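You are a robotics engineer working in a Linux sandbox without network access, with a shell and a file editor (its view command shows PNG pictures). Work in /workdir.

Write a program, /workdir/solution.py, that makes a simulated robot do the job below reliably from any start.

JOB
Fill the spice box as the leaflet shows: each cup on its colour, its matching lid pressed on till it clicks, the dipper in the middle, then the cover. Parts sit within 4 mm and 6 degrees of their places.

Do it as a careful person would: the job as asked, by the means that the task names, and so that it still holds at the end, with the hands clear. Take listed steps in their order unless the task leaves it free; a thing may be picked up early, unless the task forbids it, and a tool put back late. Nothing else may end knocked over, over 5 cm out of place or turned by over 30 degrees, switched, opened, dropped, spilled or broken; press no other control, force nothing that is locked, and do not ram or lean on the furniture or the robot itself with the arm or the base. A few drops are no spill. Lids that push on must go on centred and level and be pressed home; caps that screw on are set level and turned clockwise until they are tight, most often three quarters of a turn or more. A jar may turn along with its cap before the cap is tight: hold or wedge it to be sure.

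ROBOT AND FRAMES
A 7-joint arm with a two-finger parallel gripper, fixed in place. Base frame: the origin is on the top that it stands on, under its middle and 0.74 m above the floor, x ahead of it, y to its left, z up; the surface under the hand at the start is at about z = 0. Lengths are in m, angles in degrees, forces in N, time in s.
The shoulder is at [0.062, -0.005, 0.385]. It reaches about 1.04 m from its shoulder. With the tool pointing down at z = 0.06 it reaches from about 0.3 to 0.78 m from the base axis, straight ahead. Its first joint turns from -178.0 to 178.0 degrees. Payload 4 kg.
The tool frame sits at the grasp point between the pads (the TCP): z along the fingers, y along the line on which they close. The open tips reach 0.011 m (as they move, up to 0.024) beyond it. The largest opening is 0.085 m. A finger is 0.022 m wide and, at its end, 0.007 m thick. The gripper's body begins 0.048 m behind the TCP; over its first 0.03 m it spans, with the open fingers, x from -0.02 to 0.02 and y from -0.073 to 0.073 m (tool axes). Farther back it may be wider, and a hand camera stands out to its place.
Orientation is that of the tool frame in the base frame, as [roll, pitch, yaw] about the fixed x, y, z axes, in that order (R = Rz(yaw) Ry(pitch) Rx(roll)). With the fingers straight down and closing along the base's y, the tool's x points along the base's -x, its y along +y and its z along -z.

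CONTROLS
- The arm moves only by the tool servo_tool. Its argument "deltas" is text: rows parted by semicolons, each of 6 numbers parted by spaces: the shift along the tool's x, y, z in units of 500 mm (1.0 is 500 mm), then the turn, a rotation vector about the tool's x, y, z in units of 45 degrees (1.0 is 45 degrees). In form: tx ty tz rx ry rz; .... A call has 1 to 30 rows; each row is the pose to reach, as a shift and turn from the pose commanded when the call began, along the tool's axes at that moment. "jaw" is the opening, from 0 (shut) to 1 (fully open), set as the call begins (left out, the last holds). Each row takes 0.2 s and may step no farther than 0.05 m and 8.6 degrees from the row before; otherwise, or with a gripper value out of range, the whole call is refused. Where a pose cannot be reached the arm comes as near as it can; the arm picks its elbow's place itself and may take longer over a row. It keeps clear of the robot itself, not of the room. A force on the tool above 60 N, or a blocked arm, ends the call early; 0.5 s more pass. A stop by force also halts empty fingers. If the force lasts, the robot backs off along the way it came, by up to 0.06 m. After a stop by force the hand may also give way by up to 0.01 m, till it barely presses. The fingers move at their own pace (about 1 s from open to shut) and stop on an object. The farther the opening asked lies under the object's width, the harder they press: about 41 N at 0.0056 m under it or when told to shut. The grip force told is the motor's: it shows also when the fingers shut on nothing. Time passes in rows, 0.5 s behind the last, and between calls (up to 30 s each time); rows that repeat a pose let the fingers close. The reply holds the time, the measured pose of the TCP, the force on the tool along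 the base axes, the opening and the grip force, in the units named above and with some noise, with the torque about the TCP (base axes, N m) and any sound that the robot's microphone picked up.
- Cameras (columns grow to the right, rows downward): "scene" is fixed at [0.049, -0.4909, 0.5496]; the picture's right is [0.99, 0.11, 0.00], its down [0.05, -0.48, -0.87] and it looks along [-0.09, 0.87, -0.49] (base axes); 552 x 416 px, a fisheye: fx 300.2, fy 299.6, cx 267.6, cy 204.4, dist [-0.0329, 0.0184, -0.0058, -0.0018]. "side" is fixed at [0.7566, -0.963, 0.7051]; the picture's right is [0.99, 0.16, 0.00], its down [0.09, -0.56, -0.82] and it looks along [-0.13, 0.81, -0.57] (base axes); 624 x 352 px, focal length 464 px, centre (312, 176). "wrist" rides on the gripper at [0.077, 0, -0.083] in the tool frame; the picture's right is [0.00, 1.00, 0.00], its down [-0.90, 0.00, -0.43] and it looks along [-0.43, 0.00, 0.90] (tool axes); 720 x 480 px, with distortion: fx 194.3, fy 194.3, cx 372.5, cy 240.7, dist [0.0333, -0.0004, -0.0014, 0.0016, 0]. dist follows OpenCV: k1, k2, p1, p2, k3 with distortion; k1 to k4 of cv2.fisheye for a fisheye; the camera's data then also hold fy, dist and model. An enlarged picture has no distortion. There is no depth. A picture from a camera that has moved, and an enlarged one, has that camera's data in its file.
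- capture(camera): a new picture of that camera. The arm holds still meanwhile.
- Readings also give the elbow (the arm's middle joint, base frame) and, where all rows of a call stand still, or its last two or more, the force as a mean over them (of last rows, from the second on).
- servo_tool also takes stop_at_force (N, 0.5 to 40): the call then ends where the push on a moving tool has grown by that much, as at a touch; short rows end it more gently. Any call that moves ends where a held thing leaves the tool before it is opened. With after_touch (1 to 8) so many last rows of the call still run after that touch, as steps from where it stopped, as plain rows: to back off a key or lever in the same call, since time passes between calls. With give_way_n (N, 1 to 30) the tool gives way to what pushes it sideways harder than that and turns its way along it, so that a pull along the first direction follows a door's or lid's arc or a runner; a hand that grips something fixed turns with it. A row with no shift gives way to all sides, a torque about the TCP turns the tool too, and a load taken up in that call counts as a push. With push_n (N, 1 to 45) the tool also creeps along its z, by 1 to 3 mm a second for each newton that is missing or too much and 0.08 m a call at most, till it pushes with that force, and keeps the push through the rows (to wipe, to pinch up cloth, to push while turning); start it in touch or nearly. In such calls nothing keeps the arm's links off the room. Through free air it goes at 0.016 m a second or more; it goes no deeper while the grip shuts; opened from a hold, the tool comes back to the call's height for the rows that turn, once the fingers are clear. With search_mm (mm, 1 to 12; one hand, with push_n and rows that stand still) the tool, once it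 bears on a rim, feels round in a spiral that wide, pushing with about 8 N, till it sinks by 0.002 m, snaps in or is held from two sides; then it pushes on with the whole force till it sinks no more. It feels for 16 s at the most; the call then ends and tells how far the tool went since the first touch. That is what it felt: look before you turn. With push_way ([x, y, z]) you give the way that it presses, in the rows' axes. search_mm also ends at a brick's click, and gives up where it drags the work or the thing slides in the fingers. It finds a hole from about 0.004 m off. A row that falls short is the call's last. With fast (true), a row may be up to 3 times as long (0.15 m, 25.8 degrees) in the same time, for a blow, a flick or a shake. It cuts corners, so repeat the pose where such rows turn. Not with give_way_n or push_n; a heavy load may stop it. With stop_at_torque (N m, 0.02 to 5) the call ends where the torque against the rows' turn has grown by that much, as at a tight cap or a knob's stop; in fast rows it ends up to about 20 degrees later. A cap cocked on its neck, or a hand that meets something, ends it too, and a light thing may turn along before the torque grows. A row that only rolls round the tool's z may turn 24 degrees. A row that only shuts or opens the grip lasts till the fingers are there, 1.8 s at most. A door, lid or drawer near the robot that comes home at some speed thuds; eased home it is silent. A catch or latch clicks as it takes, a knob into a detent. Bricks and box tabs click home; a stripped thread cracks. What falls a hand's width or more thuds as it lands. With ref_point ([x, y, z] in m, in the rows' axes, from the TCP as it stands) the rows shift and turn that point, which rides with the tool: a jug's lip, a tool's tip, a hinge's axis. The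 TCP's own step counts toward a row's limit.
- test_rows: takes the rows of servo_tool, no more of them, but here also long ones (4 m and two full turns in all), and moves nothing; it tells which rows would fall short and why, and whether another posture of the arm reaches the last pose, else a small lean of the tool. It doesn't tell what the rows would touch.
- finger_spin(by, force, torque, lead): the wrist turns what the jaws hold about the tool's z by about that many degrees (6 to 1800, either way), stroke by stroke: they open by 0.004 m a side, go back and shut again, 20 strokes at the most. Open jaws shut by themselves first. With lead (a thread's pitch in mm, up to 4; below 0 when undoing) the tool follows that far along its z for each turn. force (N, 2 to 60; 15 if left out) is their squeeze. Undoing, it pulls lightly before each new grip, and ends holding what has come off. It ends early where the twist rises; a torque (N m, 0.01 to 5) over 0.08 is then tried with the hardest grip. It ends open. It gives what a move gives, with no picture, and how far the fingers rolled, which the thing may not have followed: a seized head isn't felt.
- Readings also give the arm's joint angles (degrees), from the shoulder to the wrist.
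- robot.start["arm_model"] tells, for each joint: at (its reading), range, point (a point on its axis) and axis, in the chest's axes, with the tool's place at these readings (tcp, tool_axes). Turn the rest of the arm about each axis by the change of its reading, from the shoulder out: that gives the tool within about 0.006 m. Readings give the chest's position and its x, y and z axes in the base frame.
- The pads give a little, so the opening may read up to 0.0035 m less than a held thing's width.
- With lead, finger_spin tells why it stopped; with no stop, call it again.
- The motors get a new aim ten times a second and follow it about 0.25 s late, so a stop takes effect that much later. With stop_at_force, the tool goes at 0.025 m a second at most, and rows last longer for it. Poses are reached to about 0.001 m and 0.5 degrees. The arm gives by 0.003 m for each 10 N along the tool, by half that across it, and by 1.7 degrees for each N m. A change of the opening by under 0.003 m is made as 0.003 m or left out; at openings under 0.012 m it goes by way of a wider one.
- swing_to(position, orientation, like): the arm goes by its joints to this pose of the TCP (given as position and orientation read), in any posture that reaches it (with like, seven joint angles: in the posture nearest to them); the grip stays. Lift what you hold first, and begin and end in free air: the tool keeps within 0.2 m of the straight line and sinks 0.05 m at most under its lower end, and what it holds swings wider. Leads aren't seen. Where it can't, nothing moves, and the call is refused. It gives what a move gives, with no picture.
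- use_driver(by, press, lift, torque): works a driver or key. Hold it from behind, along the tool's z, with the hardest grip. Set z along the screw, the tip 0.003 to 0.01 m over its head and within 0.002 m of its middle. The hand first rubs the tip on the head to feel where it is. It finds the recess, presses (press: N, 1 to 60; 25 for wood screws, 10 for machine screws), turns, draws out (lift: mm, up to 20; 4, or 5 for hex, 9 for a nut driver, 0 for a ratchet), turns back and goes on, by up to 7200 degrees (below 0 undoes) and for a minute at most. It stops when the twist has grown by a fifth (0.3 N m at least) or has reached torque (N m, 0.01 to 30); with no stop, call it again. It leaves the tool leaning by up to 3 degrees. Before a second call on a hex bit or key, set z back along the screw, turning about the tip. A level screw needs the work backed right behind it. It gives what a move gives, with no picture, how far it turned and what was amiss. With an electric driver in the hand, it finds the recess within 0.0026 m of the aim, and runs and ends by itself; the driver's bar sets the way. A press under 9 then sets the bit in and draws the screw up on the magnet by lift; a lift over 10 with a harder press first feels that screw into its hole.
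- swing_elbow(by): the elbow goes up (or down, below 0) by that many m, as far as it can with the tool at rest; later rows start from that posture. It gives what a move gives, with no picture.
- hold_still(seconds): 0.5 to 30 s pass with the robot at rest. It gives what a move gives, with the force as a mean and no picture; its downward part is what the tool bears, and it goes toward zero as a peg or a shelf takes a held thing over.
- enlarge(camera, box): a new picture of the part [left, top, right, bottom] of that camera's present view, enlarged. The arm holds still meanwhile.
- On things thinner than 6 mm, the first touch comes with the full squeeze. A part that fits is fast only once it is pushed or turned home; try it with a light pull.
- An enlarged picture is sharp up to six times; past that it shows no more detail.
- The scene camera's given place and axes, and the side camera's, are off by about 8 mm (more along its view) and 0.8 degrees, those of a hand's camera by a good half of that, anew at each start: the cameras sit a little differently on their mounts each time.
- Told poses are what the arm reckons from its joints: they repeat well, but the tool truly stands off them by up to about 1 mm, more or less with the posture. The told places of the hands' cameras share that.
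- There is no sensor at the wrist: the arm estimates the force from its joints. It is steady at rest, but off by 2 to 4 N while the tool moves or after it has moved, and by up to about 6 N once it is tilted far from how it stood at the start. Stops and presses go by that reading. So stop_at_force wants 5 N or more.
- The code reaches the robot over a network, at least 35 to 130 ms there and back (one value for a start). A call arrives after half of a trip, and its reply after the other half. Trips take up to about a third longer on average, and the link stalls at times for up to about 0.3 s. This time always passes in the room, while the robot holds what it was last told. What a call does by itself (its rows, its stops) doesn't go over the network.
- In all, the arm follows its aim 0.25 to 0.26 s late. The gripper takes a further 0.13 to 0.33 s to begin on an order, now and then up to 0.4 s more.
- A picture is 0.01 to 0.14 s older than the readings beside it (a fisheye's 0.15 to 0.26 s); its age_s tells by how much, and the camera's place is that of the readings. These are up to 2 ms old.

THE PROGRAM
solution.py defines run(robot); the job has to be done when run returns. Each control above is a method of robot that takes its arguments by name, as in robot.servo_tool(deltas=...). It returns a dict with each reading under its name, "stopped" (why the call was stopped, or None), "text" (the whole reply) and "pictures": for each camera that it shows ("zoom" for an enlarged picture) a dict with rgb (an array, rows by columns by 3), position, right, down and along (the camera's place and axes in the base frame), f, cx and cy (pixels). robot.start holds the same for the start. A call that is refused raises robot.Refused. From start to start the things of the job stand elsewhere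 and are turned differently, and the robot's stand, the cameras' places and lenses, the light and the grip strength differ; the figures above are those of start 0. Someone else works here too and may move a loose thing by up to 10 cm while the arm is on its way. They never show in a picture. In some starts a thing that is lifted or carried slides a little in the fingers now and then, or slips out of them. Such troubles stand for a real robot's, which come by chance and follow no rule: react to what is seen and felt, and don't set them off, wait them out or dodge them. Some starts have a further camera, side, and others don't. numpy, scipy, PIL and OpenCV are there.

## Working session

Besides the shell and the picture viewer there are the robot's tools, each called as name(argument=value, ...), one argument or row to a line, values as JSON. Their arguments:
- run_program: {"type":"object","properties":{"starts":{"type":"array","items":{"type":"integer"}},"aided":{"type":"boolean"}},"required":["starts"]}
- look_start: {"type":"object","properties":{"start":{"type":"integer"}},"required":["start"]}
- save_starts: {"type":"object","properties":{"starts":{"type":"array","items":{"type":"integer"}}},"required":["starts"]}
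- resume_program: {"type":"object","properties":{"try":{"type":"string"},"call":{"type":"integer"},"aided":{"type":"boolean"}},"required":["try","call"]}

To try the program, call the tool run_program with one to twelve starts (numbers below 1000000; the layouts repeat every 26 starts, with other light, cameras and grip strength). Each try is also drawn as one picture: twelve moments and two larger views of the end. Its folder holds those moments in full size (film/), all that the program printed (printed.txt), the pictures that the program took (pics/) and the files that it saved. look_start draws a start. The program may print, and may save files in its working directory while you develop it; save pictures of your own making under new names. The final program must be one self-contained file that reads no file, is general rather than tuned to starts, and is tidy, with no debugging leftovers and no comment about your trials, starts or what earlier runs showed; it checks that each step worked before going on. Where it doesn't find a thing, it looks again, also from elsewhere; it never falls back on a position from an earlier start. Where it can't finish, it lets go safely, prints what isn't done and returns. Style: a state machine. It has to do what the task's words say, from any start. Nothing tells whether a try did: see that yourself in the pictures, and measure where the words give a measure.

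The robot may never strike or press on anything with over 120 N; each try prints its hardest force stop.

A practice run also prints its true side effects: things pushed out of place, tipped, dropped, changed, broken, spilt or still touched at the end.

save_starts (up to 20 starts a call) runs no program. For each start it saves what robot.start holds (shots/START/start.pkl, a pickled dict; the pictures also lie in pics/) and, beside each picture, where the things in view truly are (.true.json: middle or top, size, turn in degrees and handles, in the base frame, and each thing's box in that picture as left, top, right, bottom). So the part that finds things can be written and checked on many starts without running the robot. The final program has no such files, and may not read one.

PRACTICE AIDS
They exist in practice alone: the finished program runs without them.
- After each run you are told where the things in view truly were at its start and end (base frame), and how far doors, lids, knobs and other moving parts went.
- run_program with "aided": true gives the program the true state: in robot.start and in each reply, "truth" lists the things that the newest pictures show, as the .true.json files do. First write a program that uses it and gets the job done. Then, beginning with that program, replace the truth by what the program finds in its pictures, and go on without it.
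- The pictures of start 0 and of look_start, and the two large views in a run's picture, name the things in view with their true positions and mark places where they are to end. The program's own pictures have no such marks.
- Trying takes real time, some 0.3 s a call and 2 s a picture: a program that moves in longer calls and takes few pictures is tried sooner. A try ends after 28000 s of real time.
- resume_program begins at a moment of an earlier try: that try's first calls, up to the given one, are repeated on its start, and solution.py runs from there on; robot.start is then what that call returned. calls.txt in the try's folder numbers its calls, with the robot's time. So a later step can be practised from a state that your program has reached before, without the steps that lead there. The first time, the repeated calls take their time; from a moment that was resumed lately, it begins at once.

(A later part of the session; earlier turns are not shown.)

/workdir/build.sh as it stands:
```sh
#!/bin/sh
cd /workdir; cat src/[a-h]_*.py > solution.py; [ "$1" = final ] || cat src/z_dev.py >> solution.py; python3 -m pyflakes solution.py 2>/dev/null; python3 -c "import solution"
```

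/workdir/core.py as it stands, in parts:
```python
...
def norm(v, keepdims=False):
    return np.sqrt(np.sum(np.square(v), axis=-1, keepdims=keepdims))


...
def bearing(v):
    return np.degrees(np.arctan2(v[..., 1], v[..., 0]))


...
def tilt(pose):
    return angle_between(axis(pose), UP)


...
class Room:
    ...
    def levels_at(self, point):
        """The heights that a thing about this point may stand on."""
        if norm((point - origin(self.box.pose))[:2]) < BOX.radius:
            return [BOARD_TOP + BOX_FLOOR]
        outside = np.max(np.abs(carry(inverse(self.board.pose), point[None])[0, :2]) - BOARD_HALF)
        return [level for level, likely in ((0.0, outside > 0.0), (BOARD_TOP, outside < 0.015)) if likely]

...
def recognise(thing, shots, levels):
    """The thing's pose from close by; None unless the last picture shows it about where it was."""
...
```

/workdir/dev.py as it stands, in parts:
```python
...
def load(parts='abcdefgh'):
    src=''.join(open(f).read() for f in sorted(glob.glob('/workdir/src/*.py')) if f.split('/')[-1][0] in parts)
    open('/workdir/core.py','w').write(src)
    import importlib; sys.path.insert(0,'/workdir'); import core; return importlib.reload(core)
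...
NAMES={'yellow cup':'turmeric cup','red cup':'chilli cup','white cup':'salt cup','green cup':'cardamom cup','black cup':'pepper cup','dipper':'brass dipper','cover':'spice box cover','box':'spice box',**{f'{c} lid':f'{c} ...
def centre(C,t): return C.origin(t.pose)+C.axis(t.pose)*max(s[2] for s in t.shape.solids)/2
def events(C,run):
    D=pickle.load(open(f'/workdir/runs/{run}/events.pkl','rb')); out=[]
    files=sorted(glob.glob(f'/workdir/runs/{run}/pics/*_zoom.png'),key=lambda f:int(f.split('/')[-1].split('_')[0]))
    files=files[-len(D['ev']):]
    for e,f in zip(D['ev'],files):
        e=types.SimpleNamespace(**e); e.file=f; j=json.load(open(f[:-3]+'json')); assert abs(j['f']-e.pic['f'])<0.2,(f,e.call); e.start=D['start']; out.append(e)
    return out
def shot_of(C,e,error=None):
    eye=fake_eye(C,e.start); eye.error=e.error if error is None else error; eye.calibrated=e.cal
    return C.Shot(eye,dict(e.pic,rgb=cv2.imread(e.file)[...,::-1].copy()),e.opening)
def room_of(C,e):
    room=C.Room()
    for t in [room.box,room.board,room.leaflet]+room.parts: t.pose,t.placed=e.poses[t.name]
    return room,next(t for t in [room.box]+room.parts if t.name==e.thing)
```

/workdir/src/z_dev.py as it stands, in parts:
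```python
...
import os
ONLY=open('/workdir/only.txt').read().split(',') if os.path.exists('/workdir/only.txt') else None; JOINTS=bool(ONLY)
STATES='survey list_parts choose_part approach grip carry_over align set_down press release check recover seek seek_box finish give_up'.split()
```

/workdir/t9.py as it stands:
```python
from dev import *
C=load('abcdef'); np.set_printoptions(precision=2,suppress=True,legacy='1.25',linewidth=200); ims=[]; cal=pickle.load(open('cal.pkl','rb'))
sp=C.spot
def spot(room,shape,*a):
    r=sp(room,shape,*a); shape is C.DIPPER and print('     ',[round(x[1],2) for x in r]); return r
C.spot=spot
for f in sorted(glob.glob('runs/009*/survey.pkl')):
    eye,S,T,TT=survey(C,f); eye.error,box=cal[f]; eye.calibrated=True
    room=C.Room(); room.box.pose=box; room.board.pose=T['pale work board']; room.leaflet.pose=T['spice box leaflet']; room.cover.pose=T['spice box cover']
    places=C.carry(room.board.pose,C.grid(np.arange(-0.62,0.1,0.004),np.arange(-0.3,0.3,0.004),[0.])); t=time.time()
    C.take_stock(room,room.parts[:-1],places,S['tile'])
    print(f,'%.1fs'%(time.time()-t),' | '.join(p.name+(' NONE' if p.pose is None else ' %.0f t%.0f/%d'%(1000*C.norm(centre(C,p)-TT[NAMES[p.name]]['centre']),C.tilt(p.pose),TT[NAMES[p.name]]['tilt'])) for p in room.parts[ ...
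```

```bash
cd /workdir && cat > t19.py <<'E'
from dev import *
C=load('abcdefgh'); np.set_printoptions(precision=1,suppress=True,legacy='1.25',linewidth=200)
for run in sys.argv[1:]:
  ev=events(C,run); prev=None; out=[]; tt=0
  for e in ev:
    if e.state in('check','approach'):
        room,t=room_of(C,e); s=shot_of(C,e)
        shots=[s]
        if e.state=='approach' and prev is not None and prev[0].state=='approach' and prev[0].thing==e.thing: shots=[prev[1],s]
        t0=time.time()
        lv=[e.goal[2,3]] if e.state=='check' else room.levels_at(t.middle)
        ex=C.examine; got=[]
        def spy(*a,**k):
            r=ex(*a,**k); got.append(r); return r
        C.examine=spy; p=C.recognise(t,shots,lv); C.examine=ex; dt=time.time()-t0; tt=max(tt,dt)
        nxt=[x for x in ev if x.call>e.call]
        tr=(nxt[0].truth if nxt else e.truth).get(NAMES[t.name]); tr=e.truth.get(NAMES[t.name])
        q=got[0]
        if p is None: out.append('%s %s NONE %.2f'%(e.state[:2],t.name,q[1]))
        else:
            t.pose=p; er=(centre(C,t)-tr['centre'])*1000 if tr else np.zeros(3)
            if C.norm(er)>1.8 or q[1]<0.6 or abs(C.tilt(p)-tr['tilt'])>3 or t.shape is C.DIPPER: out.append('%s%d %s err %s t%.0f/%s sh %.2f'%(e.state[:2],len(shots),t.name,er,C.tilt(p),tr['tilt'],q[1])+(' y %.0f/%s'%(C.bearing(p[:3,0]),tr['yaw']) if t.shape is C.DIPPER else ''))
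        prev=(e,s)
    else: prev=None
  print(run,'max %.1fs'%tt); print('   '+'\n   '.join(out),flush=True)
E
(timeout 560 python3 t19.py 011_start53 011_start9 011_start6 010_start9 > o1.txt 2>&1 &) ; timeout 560 python3 t19.py 011_start41 011_start13 010_start4; sleep 5; cat o1.txt
```

```text
011_start41 max 0.5s
   
011_start13 max 0.7s
   ap1 yellow cup err [-2.1  0.3  0. ] t0/0 sh 0.75
   ap red cup NONE 0.21
010_start4 max 1.8s
   ap1 dipper err [-0.7 -0.1 -0. ] t0/0 sh 0.70 y 98/99.0
   ap2 dipper err [-0.7 -0.1 -0. ] t0/0 sh 0.69 y 98/99.0
   ch1 dipper err [-1.1 -0.4  0. ] t0/0 sh 0.57 y -70/-148.0
011_start53 max 1.8s
   ch1 yellow cup err [-0.6 -1.7  0. ] t0/0 sh 0.71
   ap1 red cup err [-0.8 -1.6 -0. ] t0/0 sh 0.72
   ap1 black cup err [-0.5 -1.8  0. ] t0/0 sh 0.80
   ch1 black cup err [-1.1 -1.7  0. ] t0/0 sh 0.71
   ap1 yellow lid err [-1.3 -2.  -0. ] t0/0 sh 0.80
   ch1 red lid err [-1.6 -1.4  0. ] t0/0 sh 0.83
   ch1 white lid err [-1.3 -1.3  0. ] t0/0 sh 0.74
   ap1 green lid err [-1.3 -1.5 -0. ] t0/0 sh 0.77
   ch1 green lid err [-1.8 -1.1  0. ] t0/0 sh 0.71
   ap1 black lid err [-1.  -1.6 -0. ] t0/0 sh 0.78
   ap1 dipper err [-0.1 -1.4  0. ] t0/0 sh 0.70 y 57/57.0
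   ap2 dipper err [ 0.  -1.3  0. ] t0/0 sh 0.71 y 57/57.0
   ch1 dipper err [-0.7 -1.1  0. ] t0/0 sh 0.63 y -47/-46.0
011_start9 max 0.4s
   
```

```bash
cd /workdir && cat o1.txt; timeout 560 python3 t9.py
```

```text
011_start53 max 1.8s
   ch1 yellow cup err [-0.6 -1.7  0. ] t0/0 sh 0.71
   ap1 red cup err [-0.8 -1.6 -0. ] t0/0 sh 0.72
   ap1 black cup err [-0.5 -1.8  0. ] t0/0 sh 0.80
   ch1 black cup err [-1.1 -1.7  0. ] t0/0 sh 0.71
   ap1 yellow lid err [-1.3 -2.  -0. ] t0/0 sh 0.80
   ch1 red lid err [-1.6 -1.4  0. ] t0/0 sh 0.83
   ch1 white lid err [-1.3 -1.3  0. ] t0/0 sh 0.74
   ap1 green lid err [-1.3 -1.5 -0. ] t0/0 sh 0.77
   ch1 green lid err [-1.8 -1.1  0. ] t0/0 sh 0.71
   ap1 black lid err [-1.  -1.6 -0. ] t0/0 sh 0.78
   ap1 dipper err [-0.1 -1.4  0. ] t0/0 sh 0.70 y 57/57.0
   ap2 dipper err [ 0.  -1.3  0. ] t0/0 sh 0.71 y 57/57.0
   ch1 dipper err [-0.7 -1.1  0. ] t0/0 sh 0.63 y -47/-46.0
011_start9 max 0.4s
   
      [0.48]
runs/009_start0/survey.pkl 7.5s yellow cup 1 t0/0 | red cup 1 t0/0 | white cup 2 t0/0 | green cup 1 t0/0 | black cup 6 t14/0 | yellow lid 2 t0/0 | red lid 1 t0/0 | white lid 0 t0/0 | green lid 2 t0/0 | black lid 1 t0/0 | dipper 1 t0/0 (7, -30.0)
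      [0.52]
runs/009_start1/survey.pkl 8.2s yellow cup 2 t0/0 | red cup 7 t14/0 | white cup 1 t0/0 | green cup 8 t15/0 | black cup 4 t10/0 | yellow lid 1 t0/0 | red lid 0 t0/0 | white lid 2 t0/0 | green lid 2 t0/0 | black lid 1 t0/0 | dipper 2 t0/0 (58, 57.0)
      [0.63]
runs/009_start15/survey.pkl 7.9s yellow cup 1 t0/0 | red cup 1 t0/0 | white cup 0 t0/0 | green cup 0 t0/0 | black cup 1 t0/0 | yellow lid 2 t0/0 | red lid 0 t0/0 | white lid 1 t0/0 | green lid 2 t0/0 | black lid 1 t0/0 | dipper 1 t113/113 (20, 21.0)
      [0.63]
runs/009_start6/survey.pkl 8.8s yellow cup 1 t0/0 | red cup 0 t0/0 | white cup 1 t0/0 | green cup 1 t0/0 | black cup 1 t0/0 | yellow lid 1 t0/0 | red lid 1 t0/0 | white lid 1 t20/19 | green lid 0 t0/0 | black lid 1 t20/19 | dipper 2 t86/88 (130, 131.0)
      [0.57]
runs/009_start9/survey.pkl 8.0s yellow cup 1 t0/0 | red cup 1 t0/0 | white cup 1 t0/0 | green cup 1 t0/0 | black cup 1 t0/0 | yellow lid 1 t0/0 | red lid 1 t0/0 | white lid 1 t18/19 | green lid 1 t0/0 | black lid 1 t0/0 | dipper 1 t0/0 (33, 90.0)
```

```bash
cd /workdir && sed -i 's/JOINTS=bool(ONLY)/JOINTS=True/' src/z_dev.py && ./build.sh
```

```text
(no output)
```

run_program(
  starts=[0,6,10,15,18,21,25,23,9,2,3,5],
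  aided=true,
)

```text
start 0: the program ran to its end; ended at 356 s after 184 calls; force stops 1, the hardest at 82 N; side effects: none; picture: runs/012_start0/film.png
truly, at the start (base frame, m): spice box middle [0.532, -0.201, 0.024], turned -132.0 degrees; chilli cup middle [0.293, 0.233, 0.033], turned -61.0 degrees; turmeric cup middle [0.459, -0.032, 0.033], turned 135.0 degrees; pepper cup middle [0.533, 0.014, 0.033], turned -135.0 degrees; cardamom cup middle [0.425, 0.25, 0.021], turned -37.0 degrees; salt cup middle [0.462, 0.095, 0.033], turned 135.0 degrees; brass dipper middle [0.219, 0.209, 0.03], turned -30.0 degrees; spice box cover middle [0.844, -0.371, 0.062], turned 133.0 degrees; red knobbed lid middle [0.332, -0.035, 0.025], turned 135.0 degrees; yellow knobbed lid middle [0.33, 0.114, 0.025], turned -127.0 degrees; black knobbed lid middle [0.215, 0.03, 0.025], turned -71.0 degrees; green knobbed lid middle [0.373, 0.055, 0.025], turned -135.0 degrees; white knobbed lid middle [0.37, -0.107, 0.025], turned -151.0 degrees; spice box leaflet middle [0.692, 0.112, 0.133], turned -48.0 degrees; pale work board middle [0.547, -0.12, 0.006], turned -45.0 degrees
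truly, at the end (base frame, m): spice box middle [0.525, -0.007, 0.024], turned -133.0 degrees; chilli cup middle [0.572, -0.049, 0.045], turned -117.0 degrees; turmeric cup middle [0.513, 0.04, 0.087], turned 109.0 degrees; pepper cup middle [0.464, 0.0, 0.045], turned 137.0 degrees; cardamom cup middle [0.514, 0.056, 0.045], turned -86.0 degrees; salt cup middle [0.581, 0.024, 0.045], turned 91.0 degrees; brass dipper middle [0.219, 0.209, 0.03], turned -30.0 degrees; spice box cover middle [0.844, -0.371, 0.062], turned 133.0 degrees; red knobbed lid middle [0.332, -0.035, 0.025], turned 135.0 degrees; yellow knobbed lid middle [0.513, 0.04, 0.114], turned 178.0 degrees; black knobbed lid middle [0.215, 0.03, 0.025], turned -71.0 degrees; green knobbed lid middle [0.368, 0.059, 0.025], turned -130.0 degrees; white knobbed lid middle [0.37, -0.107, 0.025], turned -151.0 degrees; spice box leaflet middle [0.692, 0.112, 0.133], turned -48.0 degrees; pale work board middle [0.547, -0.12, 0.006], turned -45.0 degrees; light switch rocker middle [0.611, 0.357, 0.553], turned to 7.0 degrees (shut -7.0, open 7.0)
truly, parts that move: light switch rocker turns from -7 (shut) to 7 (open) degrees: 7 at the start, 7 to 7 on the way, 7 at the end; door lever turns from 0 (shut) to 40 (open) degrees: -0 at the start, -0 to -0 on the way, -0 at the end
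yellow lid: it gives way under the press
yellow lid: the arm was stopped on its way (stopped in row 7: the force on the tool passed its limit at 82 N (the readings are from after the stop); the commanded pose is now the measured one)
yellow lid: the box is not to be seen
yellow lid: the box is not to be seen
yellow lid: the box is not to be seen
yellow lid: the box is not to be seen
yellow lid: the box is not to be seen
yellow lid: the box is not to be seen
Not done: yellow lid, red lid, white lid, green lid, black lid, dipper, cover.
real 1431s calls 184 pics 61 elbow 0.60 mem 359

start 6: the program ran to its end; ended at 797 s after 401 calls; force stops 0; side effects: none; picture: runs/012_start6/film.png
truly, at the start (base frame, m): spice box middle [0.389, 0.0, 0.024], turned -44.0 degrees; chilli cup middle [0.741, 0.164, 0.033], turned 167.0 degrees; turmeric cup middle [0.535, 0.108, 0.033], turned 45.0 degrees; pepper cup middle [0.569, 0.047, 0.033], turned -148.0 degrees; cardamom cup middle [0.853, 0.267, 0.021], turned -22.0 degrees; salt cup middle [0.67, 0.099, 0.033], turned 60.0 degrees; brass dipper middle [0.8, 0.333, 0.014], turned 131.0 degrees; spice box cover middle [0.234, -0.193, 0.062], turned 45.0 degrees; red knobbed lid middle [0.531, 0.234, 0.025], turned 45.0 degrees; yellow knobbed lid middle [0.682, 0.243, 0.025], turned -18.0 degrees; black knobbed lid middle [0.593, 0.382, 0.021], turned 126.0 degrees; green knobbed lid middle [0.596, 0.169, 0.025], turned 45.0 degrees; white knobbed lid middle [0.432, 0.22, 0.021], turned 32.0 degrees; spice box leaflet middle [0.627, -0.189, 0.133], turned -134.0 degrees; orange t-shirt middle [0.338, -0.482, 0.036], its own corners (two of the hem, then the upper outer ends) [[0.398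, -0.535, 0.005], [0.341, -0.489, 0.005], [0.373, -0.377, 0.005], [0.323, -0.575, 0.005]], the middle of its top edge [0.295, -0.406, 0.009], 20% lying open; laundry tub middle [0.347, -0.477, 0.035], turned -135.0 degrees
truly, at the end (base frame, m): spice box middle [0.39, 0.001, 0.024], turned -44.0 degrees; chilli cup middle [0.434, 0.047, 0.045], turned 137.0 degrees; turmeric cup middle [0.446, -0.025, 0.045], turned 45.0 degrees; pepper cup middle [0.382, -0.059, 0.045], turned -161.0 degrees; cardamom cup middle [0.33, -0.008, 0.045], turned -125.0 degrees; salt cup middle [0.362, 0.058, 0.045], turned 61.0 degrees; brass dipper middle [0.39, 0.003, 0.054], turned -46.0 degrees; spice box cover middle [0.234, -0.193, 0.062], turned 45.0 degrees; red knobbed lid middle [0.434, 0.047, 0.072], turned 30.0 degrees; yellow knobbed lid middle [0.446, -0.025, 0.072], turned -45.0 degrees; black knobbed lid middle [0.382, -0.059, 0.072], turned 91.0 degrees; green knobbed lid middle [0.33, -0.008, 0.072], turned 31.0 degrees; white knobbed lid middle [0.362, 0.058, 0.072], turned 8.0 degrees
truly, parts that move: light switch rocker turns from -7 (shut) to 7 (open) degrees: 7 at the start, 7 to 7 on the way, 7 at the end
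dipper: the arm fell short of its goal
dipper: it is not to be seen
dipper: it is not to be seen
dipper: it is not to be seen
dipper: it is not to be seen
dipper: it is not to be seen
dipper: it is not to be seen
dipper: it is not to be seen
Not done: dipper, cover.
real 2781s calls 401 pics 148 elbow 0.33 mem 335

start 10: the program ran to its end; ended at 295 s after 126 calls; force stops 0; side effects: none; picture: runs/012_start10/film.png
truly, at the start (base frame, m): spice box middle [0.285, 0.191, 0.024], turned -91.0 degrees; chilli cup middle [0.463, 0.622, 0.021], turned 39.0 degrees; turmeric cup middle [0.3, 0.351, 0.033], turned -38.0 degrees; pepper cup middle [0.38, 0.36, 0.033], turned 89.0 degrees; cardamom cup middle [0.347, 0.643, 0.033], turned -77.0 degrees; salt cup middle [0.399, 0.491, 0.033], turned 145.0 degrees; brass dipper middle [0.23, 0.721, 0.015], turned 89.0 degrees; spice box cover middle [0.283, -0.151, 0.062], turned -47.0 degrees; red knobbed lid middle [0.197, 0.449, 0.025], turned 89.0 degrees; yellow knobbed lid middle [0.293, 0.56, 0.025], turned -71.0 degrees; black knobbed lid middle [0.137, 0.567, 0.021], turned 125.0 degrees; green knobbed lid middle [0.319, 0.448, 0.025], turned 80.0 degrees; white knobbed lid middle [0.152, 0.372, 0.025], turned 161.0 degrees
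truly, at the end (base frame, m): spice box middle [0.284, 0.192, 0.024], turned -91.0 degrees; chilli cup middle [0.345, 0.191, 0.045], turned 15.0 degrees; turmeric cup middle [0.301, 0.133, 0.045], turned -69.0 degrees; pepper cup middle [0.38, 0.36, 0.033], turned 89.0 degrees; cardamom cup middle [0.347, 0.643, 0.033], turned -77.0 degrees; salt cup middle [0.399, 0.491, 0.033], turned 145.0 degrees; brass dipper middle [0.23, 0.721, 0.015], turned 89.0 degrees; spice box cover middle [0.283, -0.151, 0.062], turned -47.0 degrees; red knobbed lid middle [0.197, 0.449, 0.025], turned 89.0 degrees; yellow knobbed lid middle [0.293, 0.56, 0.025], turned -71.0 degrees; black knobbed lid middle [0.137, 0.567, 0.021], turned 125.0 degrees; green knobbed lid middle [0.319, 0.448, 0.025], turned 80.0 degrees; white knobbed lid middle [0.152, 0.372, 0.025], turned 161.0 degrees; pale work board middle [0.286, 0.236, 0.006], turned -91.0 degrees; spice box leaflet middle [0.57, 0.25, 0.133], turned -87.0 degrees
white cup: it is not where it was
white cup: it is not where it was
white cup: it is not where it was
white cup: it is not where it was
white cup: it is not where it was
white cup: it is not where it was
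white cup: it is not where it was
white cup: it is not where it was
Not done: white cup, green cup, black cup, yellow lid, red lid, white lid, green lid, black lid, dipper, cover.
real 925s calls 126 pics 52 elbow 0.46 mem 369

start 15: the program ran to its end; ended at 562 s after 217 calls; force stops 0; side effects: none; picture: runs/012_start15/film.png
truly, at the start (base frame, m): spice box middle [0.283, 0.199, 0.024], turned -92.0 degrees; chilli cup middle [0.482, 0.621, 0.021], turned 64.0 degrees; turmeric cup middle [0.294, 0.352, 0.033], turned -175.0 degrees; pepper cup middle [0.363, 0.349, 0.033], turned -81.0 degrees; cardamom cup middle [0.343, 0.654, 0.033], turned 180.0 degrees; salt cup middle [0.39, 0.447, 0.033], turned 52.0 degrees; brass dipper middle [0.252, 0.731, 0.008], turned 21.0 degrees; spice box cover middle [0.276, -0.055, 0.062], turned 88.0 degrees; red knobbed lid middle [0.198, 0.459, 0.025], turned 88.0 degrees; yellow knobbed lid middle [0.292, 0.543, 0.025], turned 88.0 degrees; black knobbed lid middle [0.12, 0.54, 0.013], turned -37.0 degrees; green knobbed lid middle [0.29, 0.456, 0.025], turned 88.0 degrees; white knobbed lid middle [0.196, 0.372, 0.025], turned 88.0 degrees; spice box leaflet middle [0.569, 0.239, 0.133], turned -92.0 degrees; pale work board middle [0.284, 0.244, 0.006], turned -92.0 degrees
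truly, at the end (base frame, m): spice box middle [0.285, 0.203, 0.024], turned -93.0 degrees; chilli cup middle [0.482, 0.621, 0.021], turned 64.0 degrees; turmeric cup middle [0.302, 0.144, 0.045], turned 174.0 degrees; pepper cup middle [0.363, 0.349, 0.033], turned -81.0 degrees; cardamom cup middle [0.343, 0.654, 0.033], turned 180.0 degrees; salt cup middle [0.39, 0.447, 0.033], turned 52.0 degrees; brass dipper middle [0.252, 0.731, 0.008], turned 21.0 degrees; spice box cover middle [0.276, -0.055, 0.062], turned 88.0 degrees; red knobbed lid middle [0.198, 0.459, 0.025], turned 88.0 degrees; yellow knobbed lid middle [0.292, 0.543, 0.025], turned 88.0 degrees; black knobbed lid middle [0.12, 0.54, 0.013], turned -37.0 degrees; green knobbed lid middle [0.29, 0.456, 0.025], turned 88.0 degrees; white knobbed lid middle [0.196, 0.372, 0.025], turned 88.0 degrees
truly, parts that move: light switch rocker turns from -7 (shut) to 7 (open) degrees: 7 at the start, 7 to 7 on the way, 7 at the end
yellow cup: it does not sit as it should
yellow cup: it is not to be seen
yellow cup: it is not to be seen
yellow cup: it is not to be seen
yellow cup: it is not to be seen
yellow cup: it is not to be seen
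yellow cup: it is not to be seen
yellow cup: it is not to be seen
Not done: yellow cup, red cup, white cup, green cup, black cup, yellow lid, red lid, white lid, green lid, black lid, dipper, cover.
real 1811s calls 217 pics 97 elbow 0.58 mem 357

start 18: the program ran to its end; ended at 412 s after 185 calls; force stops 0; side effects: none; picture: runs/012_start18/film.png
truly, at the start (base frame, m): spice box middle [0.386, 0.015, 0.024], turned -40.0 degrees; chilli cup middle [0.777, 0.126, 0.027], turned 97.0 degrees; turmeric cup middle [0.532, 0.108, 0.033], turned 46.0 degrees; pepper cup middle [0.598, 0.044, 0.033], turned 46.0 degrees; cardamom cup middle [0.839, 0.265, 0.027], turned -60.0 degrees; salt cup middle [0.658, 0.106, 0.033], turned 46.0 degrees; brass dipper middle [0.771, 0.379, 0.015], turned 57.0 degrees; spice box cover middle [0.234, -0.196, 0.062], turned 46.0 degrees; red knobbed lid middle [0.556, 0.264, 0.025], turned -169.0 degrees; yellow knobbed lid middle [0.711, 0.239, 0.025], turned 102.0 degrees; black knobbed lid middle [0.636, 0.369, 0.025], turned -156.0 degrees; green knobbed lid middle [0.593, 0.17, 0.025], turned 46.0 degrees; white knobbed lid middle [0.466, 0.172, 0.025], turned 46.0 degrees; pale work board middle [0.444, 0.019, 0.006], turned -134.0 degrees; spice box leaflet middle [0.61, -0.202, 0.133], turned -132.0 degrees
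truly, at the end (base frame, m): spice box middle [0.388, 0.016, 0.024], turned -39.0 degrees; chilli cup middle [0.429, 0.064, 0.045], turned -125.0 degrees; turmeric cup middle [0.448, -0.007, 0.053], turned 41.0 degrees; pepper cup middle [0.386, -0.046, 0.045], turned 37.0 degrees; cardamom cup middle [0.329, 0.001, 0.045], turned -4.0 degrees; salt cup middle [0.356, 0.068, 0.045], turned 51.0 degrees; brass dipper middle [0.771, 0.379, 0.015], turned 57.0 degrees; spice box cover middle [0.235, -0.196, 0.062], turned 46.0 degrees; red knobbed lid middle [0.556, 0.264, 0.025], turned -169.0 degrees; yellow knobbed lid middle [0.437, -0.003, 0.077], turned 79.0 degrees; black knobbed lid middle [0.636, 0.369, 0.025], turned -156.0 degrees; green knobbed lid middle [0.593, 0.17, 0.025], turned 46.0 degrees; white knobbed lid middle [0.466, 0.172, 0.025], turned 46.0 degrees; pale work board middle [0.444, 0.019, 0.006], turned -134.0 degrees; spice box leaflet middle [0.61, -0.202, 0.133], turned -132.0 degrees
truly, parts that move: light switch rocker turns from -7 (shut) to 7 (open) degrees: 7 at the start, 7 to 7 on the way, 7 at the end; door lever turns from 0 (shut) to 40 (open) degrees: -0 at the start, -0 to -0 on the way, -0 at the end
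red cup: it is not where it was
green cup: there is no way to grip it
green cup: there is no way to grip it
yellow lid: it gives way under the press
yellow lid: it bears 12 mm too high
yellow lid: it bears 13 mm too high
yellow lid: it bears 13 mm too high
yellow lid: the arm fell short of its goal
yellow lid: it bears 13 mm too high
yellow lid: the arm fell short of its goal
yellow lid: it bears 13 mm too high
Not done: yellow lid, red lid, white lid, green lid, black lid, dipper, cover.
real 1958s calls 185 pics 62 elbow 0.42 mem 331

start 21: the program ran to its end; ended at 549 s after 255 calls; force stops 0; side effects: none; picture: runs/012_start21/film.png
truly, at the start (base frame, m): spice box middle [0.311, 0.021, 0.024], turned 55.0 degrees; chilli cup middle [0.711, 0.166, 0.033], turned -99.0 degrees; turmeric cup middle [0.505, 0.083, 0.033], turned -124.0 degrees; pepper cup middle [0.564, 0.006, 0.033], turned 45.0 degrees; cardamom cup middle [0.808, 0.187, 0.033], turned -87.0 degrees; salt cup middle [0.625, 0.068, 0.033], turned 45.0 degrees; brass dipper middle [0.767, 0.314, 0.014], turned -42.0 degrees; spice box cover middle [0.198, -0.229, 0.062], turned 45.0 degrees; red knobbed lid middle [0.528, 0.242, 0.025], turned -3.0 degrees; yellow knobbed lid middle [0.701, 0.35, 0.013], turned -55.0 degrees; black knobbed lid middle [0.388, 0.217, 0.013], turned 130.0 degrees; green knobbed lid middle [0.56, 0.133, 0.025], turned 45.0 degrees; white knobbed lid middle [0.433, 0.136, 0.025], turned 45.0 degrees; spice box leaflet middle [0.605, -0.212, 0.133], turned -133.0 degrees; orange t-shirt middle [0.303, -0.517, 0.036], its own corners (two of the hem, then the upper outer ends) [[0.362, -0.57, 0.005], [0.305, -0.525, 0.005], [0.338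, -0.413, 0.005], [0.287, -0.61, 0.005]], the middle of its top edge [0.26, -0.442, 0.009], 20% lying open; pale work board middle [0.41, -0.017, 0.006], turned -135.0 degrees
truly, at the end (base frame, m): spice box middle [0.313, 0.021, 0.024], turned 54.0 degrees; chilli cup middle [0.264, 0.058, 0.045], turned -164.0 degrees; turmeric cup middle [0.332, 0.079, 0.045], turned -112.0 degrees; pepper cup middle [0.376, 0.022, 0.045], turned 86.0 degrees; cardamom cup middle [0.334, -0.037, 0.045], turned 14.0 degrees; salt cup middle [0.265, -0.015, 0.045], turned -20.0 degrees; brass dipper middle [0.314, 0.023, 0.054], turned 55.0 degrees; spice box cover middle [0.314, 0.021, 0.074], turned 115.0 degrees; red knobbed lid middle [0.264, 0.058, 0.072], turned -9.0 degrees; yellow knobbed lid middle [0.332, 0.079, 0.072], turned -125.0 degrees; black knobbed lid middle [0.376, 0.022, 0.072], turned 96.0 degrees; green knobbed lid middle [0.334, -0.037, 0.072], turned 24.0 degrees; white knobbed lid middle [0.265, -0.015, 0.072], turned 24.0 degrees; pale work board middle [0.41, -0.017, 0.006], turned -135.0 degrees; spice box leaflet middle [0.605, -0.212, 0.133], turned -133.0 degrees
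truly, parts that move: door lever turns from 0 (shut) to 40 (open) degrees: -0 at the start, -0 to -0 on the way, -0 at the end
yellow lid: the jaws did not shut on it as they should
dipper: the fingers touched something
dipper: there is no way to grip it
dipper: there is no way to grip it
The spice box is filled and covered.
real 2033s calls 255 pics 75 elbow 0.34 mem 334

start 25: the program ran to its end; ended at 530 s after 251 calls; force stops 0; side effects: none; picture: runs/012_start25/film.png
truly, at the start (base frame, m): spice box middle [0.33, -0.055, 0.024], turned -40.0 degrees; chilli cup middle [0.737, 0.24, 0.021], turned -38.0 degrees; turmeric cup middle [0.471, 0.046, 0.033], turned 43.0 degrees; pepper cup middle [0.525, -0.02, 0.033], turned 43.0 degrees; cardamom cup middle [0.782, 0.11, 0.021], turned 171.0 degrees; salt cup middle [0.588, 0.04, 0.033], turned 43.0 degrees; brass dipper middle [0.685, 0.324, 0.015], turned 53.0 degrees; spice box cover middle [0.152, -0.245, 0.062], turned 43.0 degrees; red knobbed lid middle [0.45, 0.201, 0.025], turned -92.0 degrees; yellow knobbed lid middle [0.612, 0.149, 0.025], turned 83.0 degrees; black knobbed lid middle [0.557, 0.283, 0.025], turned 141.0 degrees; green knobbed lid middle [0.525, 0.107, 0.025], turned 43.0 degrees; white knobbed lid middle [0.398, 0.114, 0.025], turned 43.0 degrees; spice box leaflet middle [0.597, -0.207, 0.133], turned -134.0 degrees; pale work board middle [0.371, -0.039, 0.006], turned -137.0 degrees; orange t-shirt middle [0.268, -0.553, 0.036], its own corners (two of the hem, then the upper outer ends) [[0.327, -0.605, 0.005], [0.27, -0.56, 0.005], [0.302, -0.448, 0.005], [0.252, -0.646, 0.005]], the middle of its top edge [0.224, -0.477, 0.009], 20%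 lying open
truly, at the end (base frame, m): spice box middle [0.331, -0.058, 0.024], turned -40.0 degrees; chilli cup middle [0.37, -0.012, 0.045], turned -92.0 degrees; turmeric cup middle [0.388, -0.082, 0.045], turned 20.0 degrees; pepper cup middle [0.326, -0.121, 0.045], turned 18.0 degrees; cardamom cup middle [0.271, -0.074, 0.045], turned 56.0 degrees; salt cup middle [0.299, -0.006, 0.045], turned 33.0 degrees; brass dipper middle [0.329, -0.058, 0.054], turned -39.0 degrees; spice box cover middle [0.331, -0.059, 0.074], turned 93.0 degrees; red knobbed lid middle [0.37, -0.012, 0.072], turned -132.0 degrees; yellow knobbed lid middle [0.388, -0.082, 0.072], turned 57.0 degrees; black knobbed lid middle [0.326, -0.121, 0.072], turned 86.0 degrees; green knobbed lid middle [0.271, -0.074, 0.072], turned 4.0 degrees; white knobbed lid middle [0.299, -0.006, 0.072], turned 18.0 degrees; pale work board middle [0.371, -0.039, 0.006], turned -137.0 degrees; spice box leaflet middle [0.597, -0.207, 0.133], turned -134.0 degrees
truly, parts that move: light switch rocker turns from -7 (shut) to 7 (open) degrees: 7 at the start, 7 to 7 on the way, 7 at the end
black cup: it is not where it was
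The spice box is filled and covered.
real 2022s calls 251 pics 71 elbow 0.45 mem 333

start 23: the program ran to its end; ended at 475 s after 233 calls; force stops 0; side effects: none; picture: runs/012_start23/film.png
truly, at the start (base frame, m): spice box middle [0.285, 0.263, 0.024], turned -90.0 degrees; chilli cup middle [0.414, 0.611, 0.033], turned -155.0 degrees; turmeric cup middle [0.286, 0.433, 0.033], turned 90.0 degrees; pepper cup middle [0.361, 0.426, 0.033], turned 2.0 degrees; cardamom cup middle [0.39, 0.722, 0.033], turned -27.0 degrees; salt cup middle [0.387, 0.528, 0.033], turned 97.0 degrees; brass dipper middle [0.291, 0.807, 0.03], turned -140.0 degrees; spice box cover middle [0.291, -0.078, 0.062], turned 136.0 degrees; red knobbed lid middle [0.194, 0.52, 0.025], turned 90.0 degrees; yellow knobbed lid middle [0.323, 0.628, 0.025], turned -117.0 degrees; black knobbed lid middle [0.138, 0.696, 0.022], turned 8.0 degrees; green knobbed lid middle [0.286, 0.52, 0.025], turned 90.0 degrees; white knobbed lid middle [0.194, 0.433, 0.025], turned 90.0 degrees; spice box leaflet middle [0.575, 0.359, 0.133], turned -90.0 degrees; pale work board middle [0.285, 0.308, 0.006], turned -90.0 degrees; light switch rocker middle [0.684, 0.62, 0.553], turned to 7.0 degrees (shut -7.0, open 7.0)
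truly, at the end (base frame, m): spice box middle [0.287, 0.267, 0.024], turned -91.0 degrees; chilli cup middle [0.347, 0.265, 0.045], turned -165.0 degrees; turmeric cup middle [0.303, 0.207, 0.045], turned 75.0 degrees; pepper cup middle [0.235, 0.231, 0.045], turned 61.0 degrees; cardamom cup middle [0.236, 0.304, 0.045], turned -68.0 degrees; salt cup middle [0.198, 0.444, 0.033], turned 130.0 degrees; brass dipper middle [0.291, 0.807, 0.03], turned -140.0 degrees; spice box cover middle [0.292, -0.078, 0.062], turned 136.0 degrees; red knobbed lid middle [0.347, 0.265, 0.072], turned 58.0 degrees; yellow knobbed lid middle [0.303, 0.207, 0.072], turned -145.0 degrees; black knobbed lid middle [0.138, 0.696, 0.022], turned 9.0 degrees; green knobbed lid middle [0.286, 0.52, 0.025], turned 90.0 degrees; white knobbed lid middle [0.198, 0.444, 0.06], turned 75.0 degrees; pale work board middle [0.285, 0.308, 0.006], turned -90.0 degrees; spice box leaflet middle [0.575, 0.359, 0.133], turned -90.0 degrees
truly, parts that move: light switch rocker turns from -7 (shut) to 7 (open) degrees: 7 at the start, 7 to 7 on the way, 7 at the end
white lid: it gives way under the press
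white lid: it gives way under the press
white lid: it gives way under the press
white lid: it gives way under the press
white lid: it gives way under the press
white lid: it gives way under the press
white lid: it gives way under the press
white lid: it gives way under the press
Not done: white lid, green lid, black lid, dipper, cover.
real 2397s calls 233 pics 66 elbow 0.48 mem 325

start 9: the program ran to its end; ended at 433 s after 197 calls; force stops 0; side effects: none; picture: runs/012_start9/film.png
truly, at the start (base frame, m): spice box middle [0.277, -0.334, 0.024], turned 88.0 degrees; chilli cup middle [0.784, -0.348, 0.021], turned -88.0 degrees; turmeric cup middle [0.453, -0.302, 0.033], turned 0.0 degrees; pepper cup middle [0.471, -0.391, 0.033], turned 11.0 degrees; cardamom cup middle [0.646, -0.48, 0.021], turned -29.0 degrees; salt cup middle [0.575, -0.386, 0.033], turned 8.0 degrees; brass dipper middle [0.75, -0.202, 0.042], turned 90.0 degrees; spice box cover middle [0.028, -0.302, 0.062], turned 0.0 degrees; red knobbed lid middle [0.498, -0.196, 0.025], turned 121.0 degrees; yellow knobbed lid middle [0.628, -0.273, 0.025], turned -89.0 degrees; black knobbed lid middle [0.637, -0.174, 0.025], turned -93.0 degrees; green knobbed lid middle [0.549, -0.295, 0.025], turned -65.0 degrees; white knobbed lid middle [0.403, -0.149, 0.021], turned 97.0 degrees; pale work board middle [0.328, -0.302, 0.006], turned 180.0 degrees
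truly, at the end (base frame, m): spice box middle [0.28, -0.334, 0.024], turned 89.0 degrees; chilli cup middle [0.218, -0.331, 0.045], turned -164.0 degrees; turmeric cup middle [0.263, -0.275, 0.045], turned -16.0 degrees; pepper cup middle [0.332, -0.298, 0.045], turned -6.0 degrees; cardamom cup middle [0.33, -0.371, 0.045], turned -1.0 degrees; salt cup middle [0.26, -0.394, 0.045], turned -19.0 degrees; brass dipper middle [0.75, -0.202, 0.042], turned 90.0 degrees; spice box cover middle [0.028, -0.302, 0.062], turned 0.0 degrees; red knobbed lid middle [0.218, -0.331, 0.072], turned 77.0 degrees; yellow knobbed lid middle [0.263, -0.275, 0.072], turned -120.0 degrees; black knobbed lid middle [0.637, -0.174, 0.025], turned -92.0 degrees; green knobbed lid middle [0.549, -0.295, 0.025], turned -65.0 degrees; white knobbed lid middle [0.26, -0.394, 0.072], turned 31.0 degrees; spice box leaflet middle [0.327, -0.58, 0.133], turned -179.0 degrees; pale work board middle [0.328, -0.302, 0.006], turned -180.0 degrees
white lid: it is not where it was
white lid: it gives way under the press
white lid: it bears 12 mm too high
white lid: it bears 12 mm too high
white lid: the arm fell short of its goal
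white lid: it bears 12 mm too high
white lid: the arm fell short of its goal
white lid: it bears 12 mm too high
Not done: white lid, green lid, black lid, dipper, cover.
real 1988s calls 197 pics 60 elbow 0.45 mem 339

start 2: the program ran to its end; ended at 168 s after 82 calls; force stops 0; side effects: none; picture: runs/012_start2/film.png
truly, at the start (base frame, m): spice box middle [0.414, -0.014, 0.024], turned -135.0 degrees; chilli cup middle [0.767, 0.09, 0.021], turned -98.0 degrees; turmeric cup middle [0.381, 0.18, 0.027], turned -112.0 degrees; pepper cup middle [0.603, 0.071, 0.033], turned -136.0 degrees; cardamom cup middle [0.825, 0.234, 0.033], turned -8.0 degrees; salt cup middle [0.66, 0.103, 0.033], turned 45.0 degrees; brass dipper middle [0.809, 0.334, 0.03], turned -84.0 degrees; spice box cover middle [0.233, -0.194, 0.062], turned 45.0 degrees; red knobbed lid middle [0.535, 0.211, 0.025], turned -38.0 degrees; yellow knobbed lid middle [0.694, 0.241, 0.025], turned -38.0 degrees; black knobbed lid middle [0.604, 0.392, 0.021], turned -141.0 degrees; green knobbed lid middle [0.595, 0.168, 0.025], turned 45.0 degrees; white knobbed lid middle [0.479, 0.15, 0.025], turned 136.0 degrees
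truly, at the end (base frame, m): spice box middle [0.413, -0.014, 0.024], turned -135.0 degrees; chilli cup middle [0.516, 0.091, 0.033], turned -105.0 degrees; turmeric cup middle [0.384, -0.069, 0.045], turned -174.0 degrees; pepper cup middle [0.603, 0.071, 0.033], turned -136.0 degrees; cardamom cup middle [0.825, 0.234, 0.033], turned -8.0 degrees; salt cup middle [0.66, 0.103, 0.033], turned 45.0 degrees; brass dipper middle [0.809, 0.334, 0.03], turned -84.0 degrees; spice box cover middle [0.233, -0.194, 0.062], turned 45.0 degrees; red knobbed lid middle [0.535, 0.211, 0.025], turned -38.0 degrees; yellow knobbed lid middle [0.694, 0.241, 0.025], turned -38.0 degrees; black knobbed lid middle [0.604, 0.392, 0.021], turned -141.0 degrees; green knobbed lid middle [0.595, 0.168, 0.025], turned 45.0 degrees; white knobbed lid middle [0.479, 0.15, 0.025], turned 136.0 degrees; pale work board middle [0.445, 0.018, 0.006], turned -135.0 degrees; spice box leaflet middle [0.641, -0.177, 0.133], turned -133.0 degrees
truly, parts that move: light switch rocker turns from -7 (shut) to 7 (open) degrees: 7 at the start, 7 to 7 on the way, 7 at the end
red cup: it is not where it was
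red cup: there is no clear way
red cup: there is no clear way
red cup: there is no clear way
red cup: there is no clear way
red cup: there is no clear way
red cup: there is no clear way
red cup: there is no clear way
Not done: red cup, white cup, green cup, black cup, yellow lid, red lid, white lid, green lid, black lid, dipper, cover.
real 579s calls 82 pics 28 elbow 0.42 mem 321

start 3: the program ran to its end; ended at 475 s after 240 calls; force stops 0; side effects: none; picture: runs/012_start3/film.png
truly, at the start (base frame, m): spice box middle [0.367, -0.047, 0.024], turned -141.0 degrees; chilli cup middle [0.71, 0.225, 0.033], turned 107.0 degrees; turmeric cup middle [0.503, 0.088, 0.033], turned 144.0 degrees; pepper cup middle [0.576, 0.013, 0.033], turned 135.0 degrees; cardamom cup middle [0.766, 0.075, 0.021], turned 118.0 degrees; salt cup middle [0.616, 0.118, 0.033], turned -114.0 degrees; brass dipper middle [0.675, 0.304, 0.042], turned -105.0 degrees; spice box cover middle [0.186, -0.255, 0.062], turned -59.0 degrees; red knobbed lid middle [0.504, 0.242, 0.025], turned 46.0 degrees; yellow knobbed lid middle [0.784, 0.35, 0.013], turned -36.0 degrees; black knobbed lid middle [0.599, 0.274, 0.025], turned -121.0 degrees; green knobbed lid middle [0.571, 0.178, 0.025], turned 46.0 degrees; white knobbed lid middle [0.444, 0.179, 0.025], turned 46.0 degrees; pale work board middle [0.424, 0.025, 0.006], turned -134.0 degrees; spice box leaflet middle [0.651, -0.174, 0.133], turned -135.0 degrees
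truly, at the end (base frame, m): spice box middle [0.368, -0.047, 0.024], turned -141.0 degrees; chilli cup middle [0.407, -0.097, 0.045], turned 71.0 degrees; turmeric cup middle [0.334, -0.101, 0.045], turned 115.0 degrees; pepper cup middle [0.309, -0.032, 0.045], turned 103.0 degrees; cardamom cup middle [0.366, 0.014, 0.045], turned 58.0 degrees; salt cup middle [0.426, -0.027, 0.045], turned -123.0 degrees; brass dipper middle [0.369, -0.049, 0.054], turned -140.0 degrees; spice box cover middle [0.368, -0.049, 0.074], turned 1.0 degrees; red knobbed lid middle [0.407, -0.097, 0.072], turned 9.0 degrees; yellow knobbed lid middle [0.334, -0.101, 0.072], turned -147.0 degrees; black knobbed lid middle [0.309, -0.032, 0.072], turned -157.0 degrees; green knobbed lid middle [0.366, 0.014, 0.072], turned 25.0 degrees; white knobbed lid middle [0.426, -0.027, 0.072], turned 25.0 degrees; pale work board middle [0.425, 0.025, 0.006], turned -134.0 degrees; spice box leaflet middle [0.651, -0.174, 0.133], turned -135.0 degrees
truly, parts that move: light switch rocker turns from -7 (shut) to 7 (open) degrees: 7 at the start, 7 to 7 on the way, 7 at the end
green cup: the arm was stopped on its way (stopped in row 6: the held thing left the tool; the commanded pose is now the measured one)
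cover: the arm was stopped on its way (stopped in row 4: the held thing left the tool; the commanded pose is now the measured one)
The spice box is filled and covered.
real 1887s calls 240 pics 71 elbow 0.45 mem 337

start 5: the program ran to its end; ended at 545 s after 225 calls; force stops 0; side effects: none; picture: runs/012_start5/film.png
truly, at the start (base frame, m): spice box middle [0.414, -0.013, 0.024], turned -135.0 degrees; chilli cup middle [0.733, 0.215, 0.033], turned 100.0 degrees; turmeric cup middle [0.367, 0.17, 0.027], turned -45.0 degrees; pepper cup middle [0.599, 0.042, 0.033], turned 45.0 degrees; cardamom cup middle [0.82, 0.152, 0.021], turned -138.0 degrees; salt cup middle [0.66, 0.103, 0.033], turned 45.0 degrees; brass dipper middle [0.684, 0.286, 0.042], turned 28.0 degrees; spice box cover middle [0.171, -0.272, 0.062], turned 56.0 degrees; red knobbed lid middle [0.53, 0.233, 0.025], turned 45.0 degrees; yellow knobbed lid middle [0.7, 0.393, 0.021], turned 127.0 degrees; black knobbed lid middle [0.626, 0.334, 0.025], turned -78.0 degrees; green knobbed lid middle [0.613, 0.194, 0.025], turned -99.0 degrees; white knobbed lid middle [0.469, 0.172, 0.025], turned 45.0 degrees; pale work board middle [0.445, 0.018, 0.006], turned -135.0 degrees; spice box leaflet middle [0.62, -0.175, 0.133], turned -137.0 degrees
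truly, at the end (base frame, m): spice box middle [0.413, -0.013, 0.024], turned -137.0 degrees; chilli cup middle [0.455, -0.059, 0.045], turned 67.0 degrees; turmeric cup middle [0.384, -0.068, 0.045], turned -87.0 degrees; pepper cup middle [0.599, 0.042, 0.033], turned 45.0 degrees; cardamom cup middle [0.82, 0.152, 0.021], turned -138.0 degrees; salt cup middle [0.469, 0.015, 0.045], turned 18.0 degrees; brass dipper middle [0.684, 0.286, 0.042], turned 28.0 degrees; spice box cover middle [0.171, -0.272, 0.062], turned 56.0 degrees; red knobbed lid middle [0.53, 0.233, 0.025], turned 45.0 degrees; yellow knobbed lid middle [0.7, 0.393, 0.021], turned 126.0 degrees; black knobbed lid middle [0.627, 0.334, 0.025], turned -78.0 degrees; green knobbed lid middle [0.613, 0.194, 0.025], turned -99.0 degrees; white knobbed lid middle [0.469, 0.172, 0.025], turned 45.0 degrees
truly, parts that move: light switch rocker turns from -7 (shut) to 7 (open) degrees: 7 at the start, 7 to 7 on the way, 7 at the end
white cup: the jaws did not shut on it as they should
white cup: the arm fell short of its goal
white cup: it is not to be seen
white cup: it is not to be seen
white cup: it is not to be seen
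white cup: it is not to be seen
white cup: it is not to be seen
white cup: it is not to be seen
Not done: white cup, green cup, black cup, yellow lid, red lid, white lid, green lid, black lid, dipper, cover.
real 1875s calls 225 pics 96 elbow 0.51 mem 353
```

```bash
cd /workdir; grep -v 'J#' runs/012_start0/log.txt | awk '/APPROACH \[yellow lid/{f=1} f' | head -60 | cut -c1-220
```

```text
#115 868s t=251 APPROACH [yellow lid]
      plan_grasp w16 lean 0 pick twist -8 lean [0. 0. 0.]
      examine 1 [330.9 113.8  12. ] t0.0 y0 share 0.82
      yellow lid [330.9 113.8  12. ] t0.0 ERR [ 0.9 -0.2 -0. ] t0 y-127.0 
#117 885s t=257 APPROACH [yellow lid]
      plan_grasp w16 lean 0 pick twist -8 lean [0. 0. 0.]
      yellow lid [330.9 113.8  12. ] t0.0 ERR [ 0.9 -0.2 -0. ] t0 y-127.0 
#117 887s t=257 GRIP [yellow lid]
      #118 [331.5 114.1  84.4] F [-1.3, 1.9, 0.8] op 33.6 0.1 
      #119 [331.6 114.1  49. ] F [-1.3, 1.4, 0.5] op 33.6 0.0 8.0
      #120 [331.5 114.   48.9] F [-1.1, 1.3, 0.7] op 16.1 40.5 
#120 913s t=266 CARRY_OVER [yellow lid]
      plan_landing [ 509.1 -258.1   59. ] stopover False twist -12
#122 933s t=271 ALIGN [yellow lid]
      fit [ 509.1 -257.9   24. ] t0.0 y-27 share 0.70
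      find_held [ 486.9 -236.6   83.2] t0.7 y-57 share 0.71 slid [-2.2 -0.1 -0.7] turn [-0.  -0.5 -0. ]
      plan_landing [ 509.1 -257.9   59. ] stopover False twist -12
#125 947s t=274 SET_DOWN [yellow lid]
      #126 [ 510.3 -259.3   97.1] F [-2.9, 1.1, 0.7] op 16.1 40.9 8.0 stopped in row 10: the force on the tool changed by as much as was ask
      short 1.9 lateral [-0.2  0.1]
#126 966s t=277 PRESS [yellow lid]
      #127 [ 510.4 -259.6   97.1] F [-2.3, 0.8, 2.5] op 16.1 40.6 18.0 stopped in row 12: the force on the tool changed by as much as was ask
      #128 [ 510.6 -260.2   94.2] F [-6.3, 4.7, 22.3] op 15.7 41.0 30.0 heard: snap
   !! Trouble('it gives way under the press')
#128 1029s t=283 RECOVER [yellow lid]
      find_held [ 511.2 -258.7   75.7] t0.6 y-57 share 0.71 slid [ 0.5 -0.6 -3.2] turn [-0.3 -0.6 -0. ]
#130 1040s t=284 CARRY_OVER [yellow lid]
      plan_landing [526.   26.8  12. ] stopover True twist -15
#132 1075s t=289 ALIGN [yellow lid]
      find_held [499.1  31.9  84.7] t3.7 y-26 share 0.71 slid [-0.5 -0.6 -0.4] turn [-1.8  3.6 -0.1]
      plan_landing [526.   26.8  12. ] stopover True twist -13
      #134 [524.2  25.4 106. ] F [-1.6, 1.0, 1.6] op 15.7 41.1  stopped in row 7: the force on the tool passed its limit at 82 N (the 
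   !! Trouble('the arm was stopped on its way (stopped in row 7: the force on the tool passed its limit at 82 N (the readings are from after the stop); the commanded pose is now the measured one)')
#134 1105s t=292 RECOVER [yellow lid]
      find_held [521.1  27.7  82.8] t4.4 y-26 share 0.72 slid [-1.3  1.2  0.7] turn [ 2.3 -2.8  0. ]
#136 1121s t=293 CARRY_OVER [yellow lid]
      plan_landing [ 509.1 -257.9   59. ] stopover False twist -12
#138 1157s t=297 ALIGN [yellow lid]
      fit [ 505.3 -253.7   24. ] t0.0 y-27 share 0.14
#139 1159s t=297 SEEK_BOX [yellow lid]
      find_filled_box [566.4 -89.1  12. ] t0.0 y172 share 0.19
   !! Trouble('the box is not to be seen')
#141 1170s t=299 RECOVER [yellow lid]
      find_held [ 488.7 -238.1  203.2] t0.7 y-57 share 0.72 slid [ 0.2 -0.1  0.1] turn [-0.5 -0.4 -0. ]
#143 1177s t=301 CARRY_OVER [yellow lid]
      plan_landing [ 509.1 -257.9   59. ] stopover False twist -12
#145 1190s t=304 ALIGN [yellow lid]
      fit [ 508.  -253.8   24. ] t0.0 y-27 share 0.13
#146 1192s t=304 SEEK_BOX [yellow lid]
      find_filled_box [565.8 -89.   12. ] t0.0 y172 share 0.20
   !! Trouble('the box is not to be seen')
#148 1202s t=306 RECOVER [yellow lid]
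      find_held [ 488.1 -238.5  204.9] t0.3 y-57 share 0.72 slid [ 0. -0. -0.] turn [-0.  0. -0.]
#150 1211s t=308 CARRY_OVER [yellow lid]
      plan_landing [ 509.1 -257.9   59. ] stopover False twist -12
#152 1225s t=311 ALIGN [yellow lid]
      fit [ 507.1 -254.8   24. ] t0.0 y-27 share 0.14
#153 1226s t=311 SEEK_BOX [yellow lid]
      find_filled_box [565.8 -89.1  12. ] t0.0 y172 share 0.19
   !! Trouble('the box is not to be seen')
```

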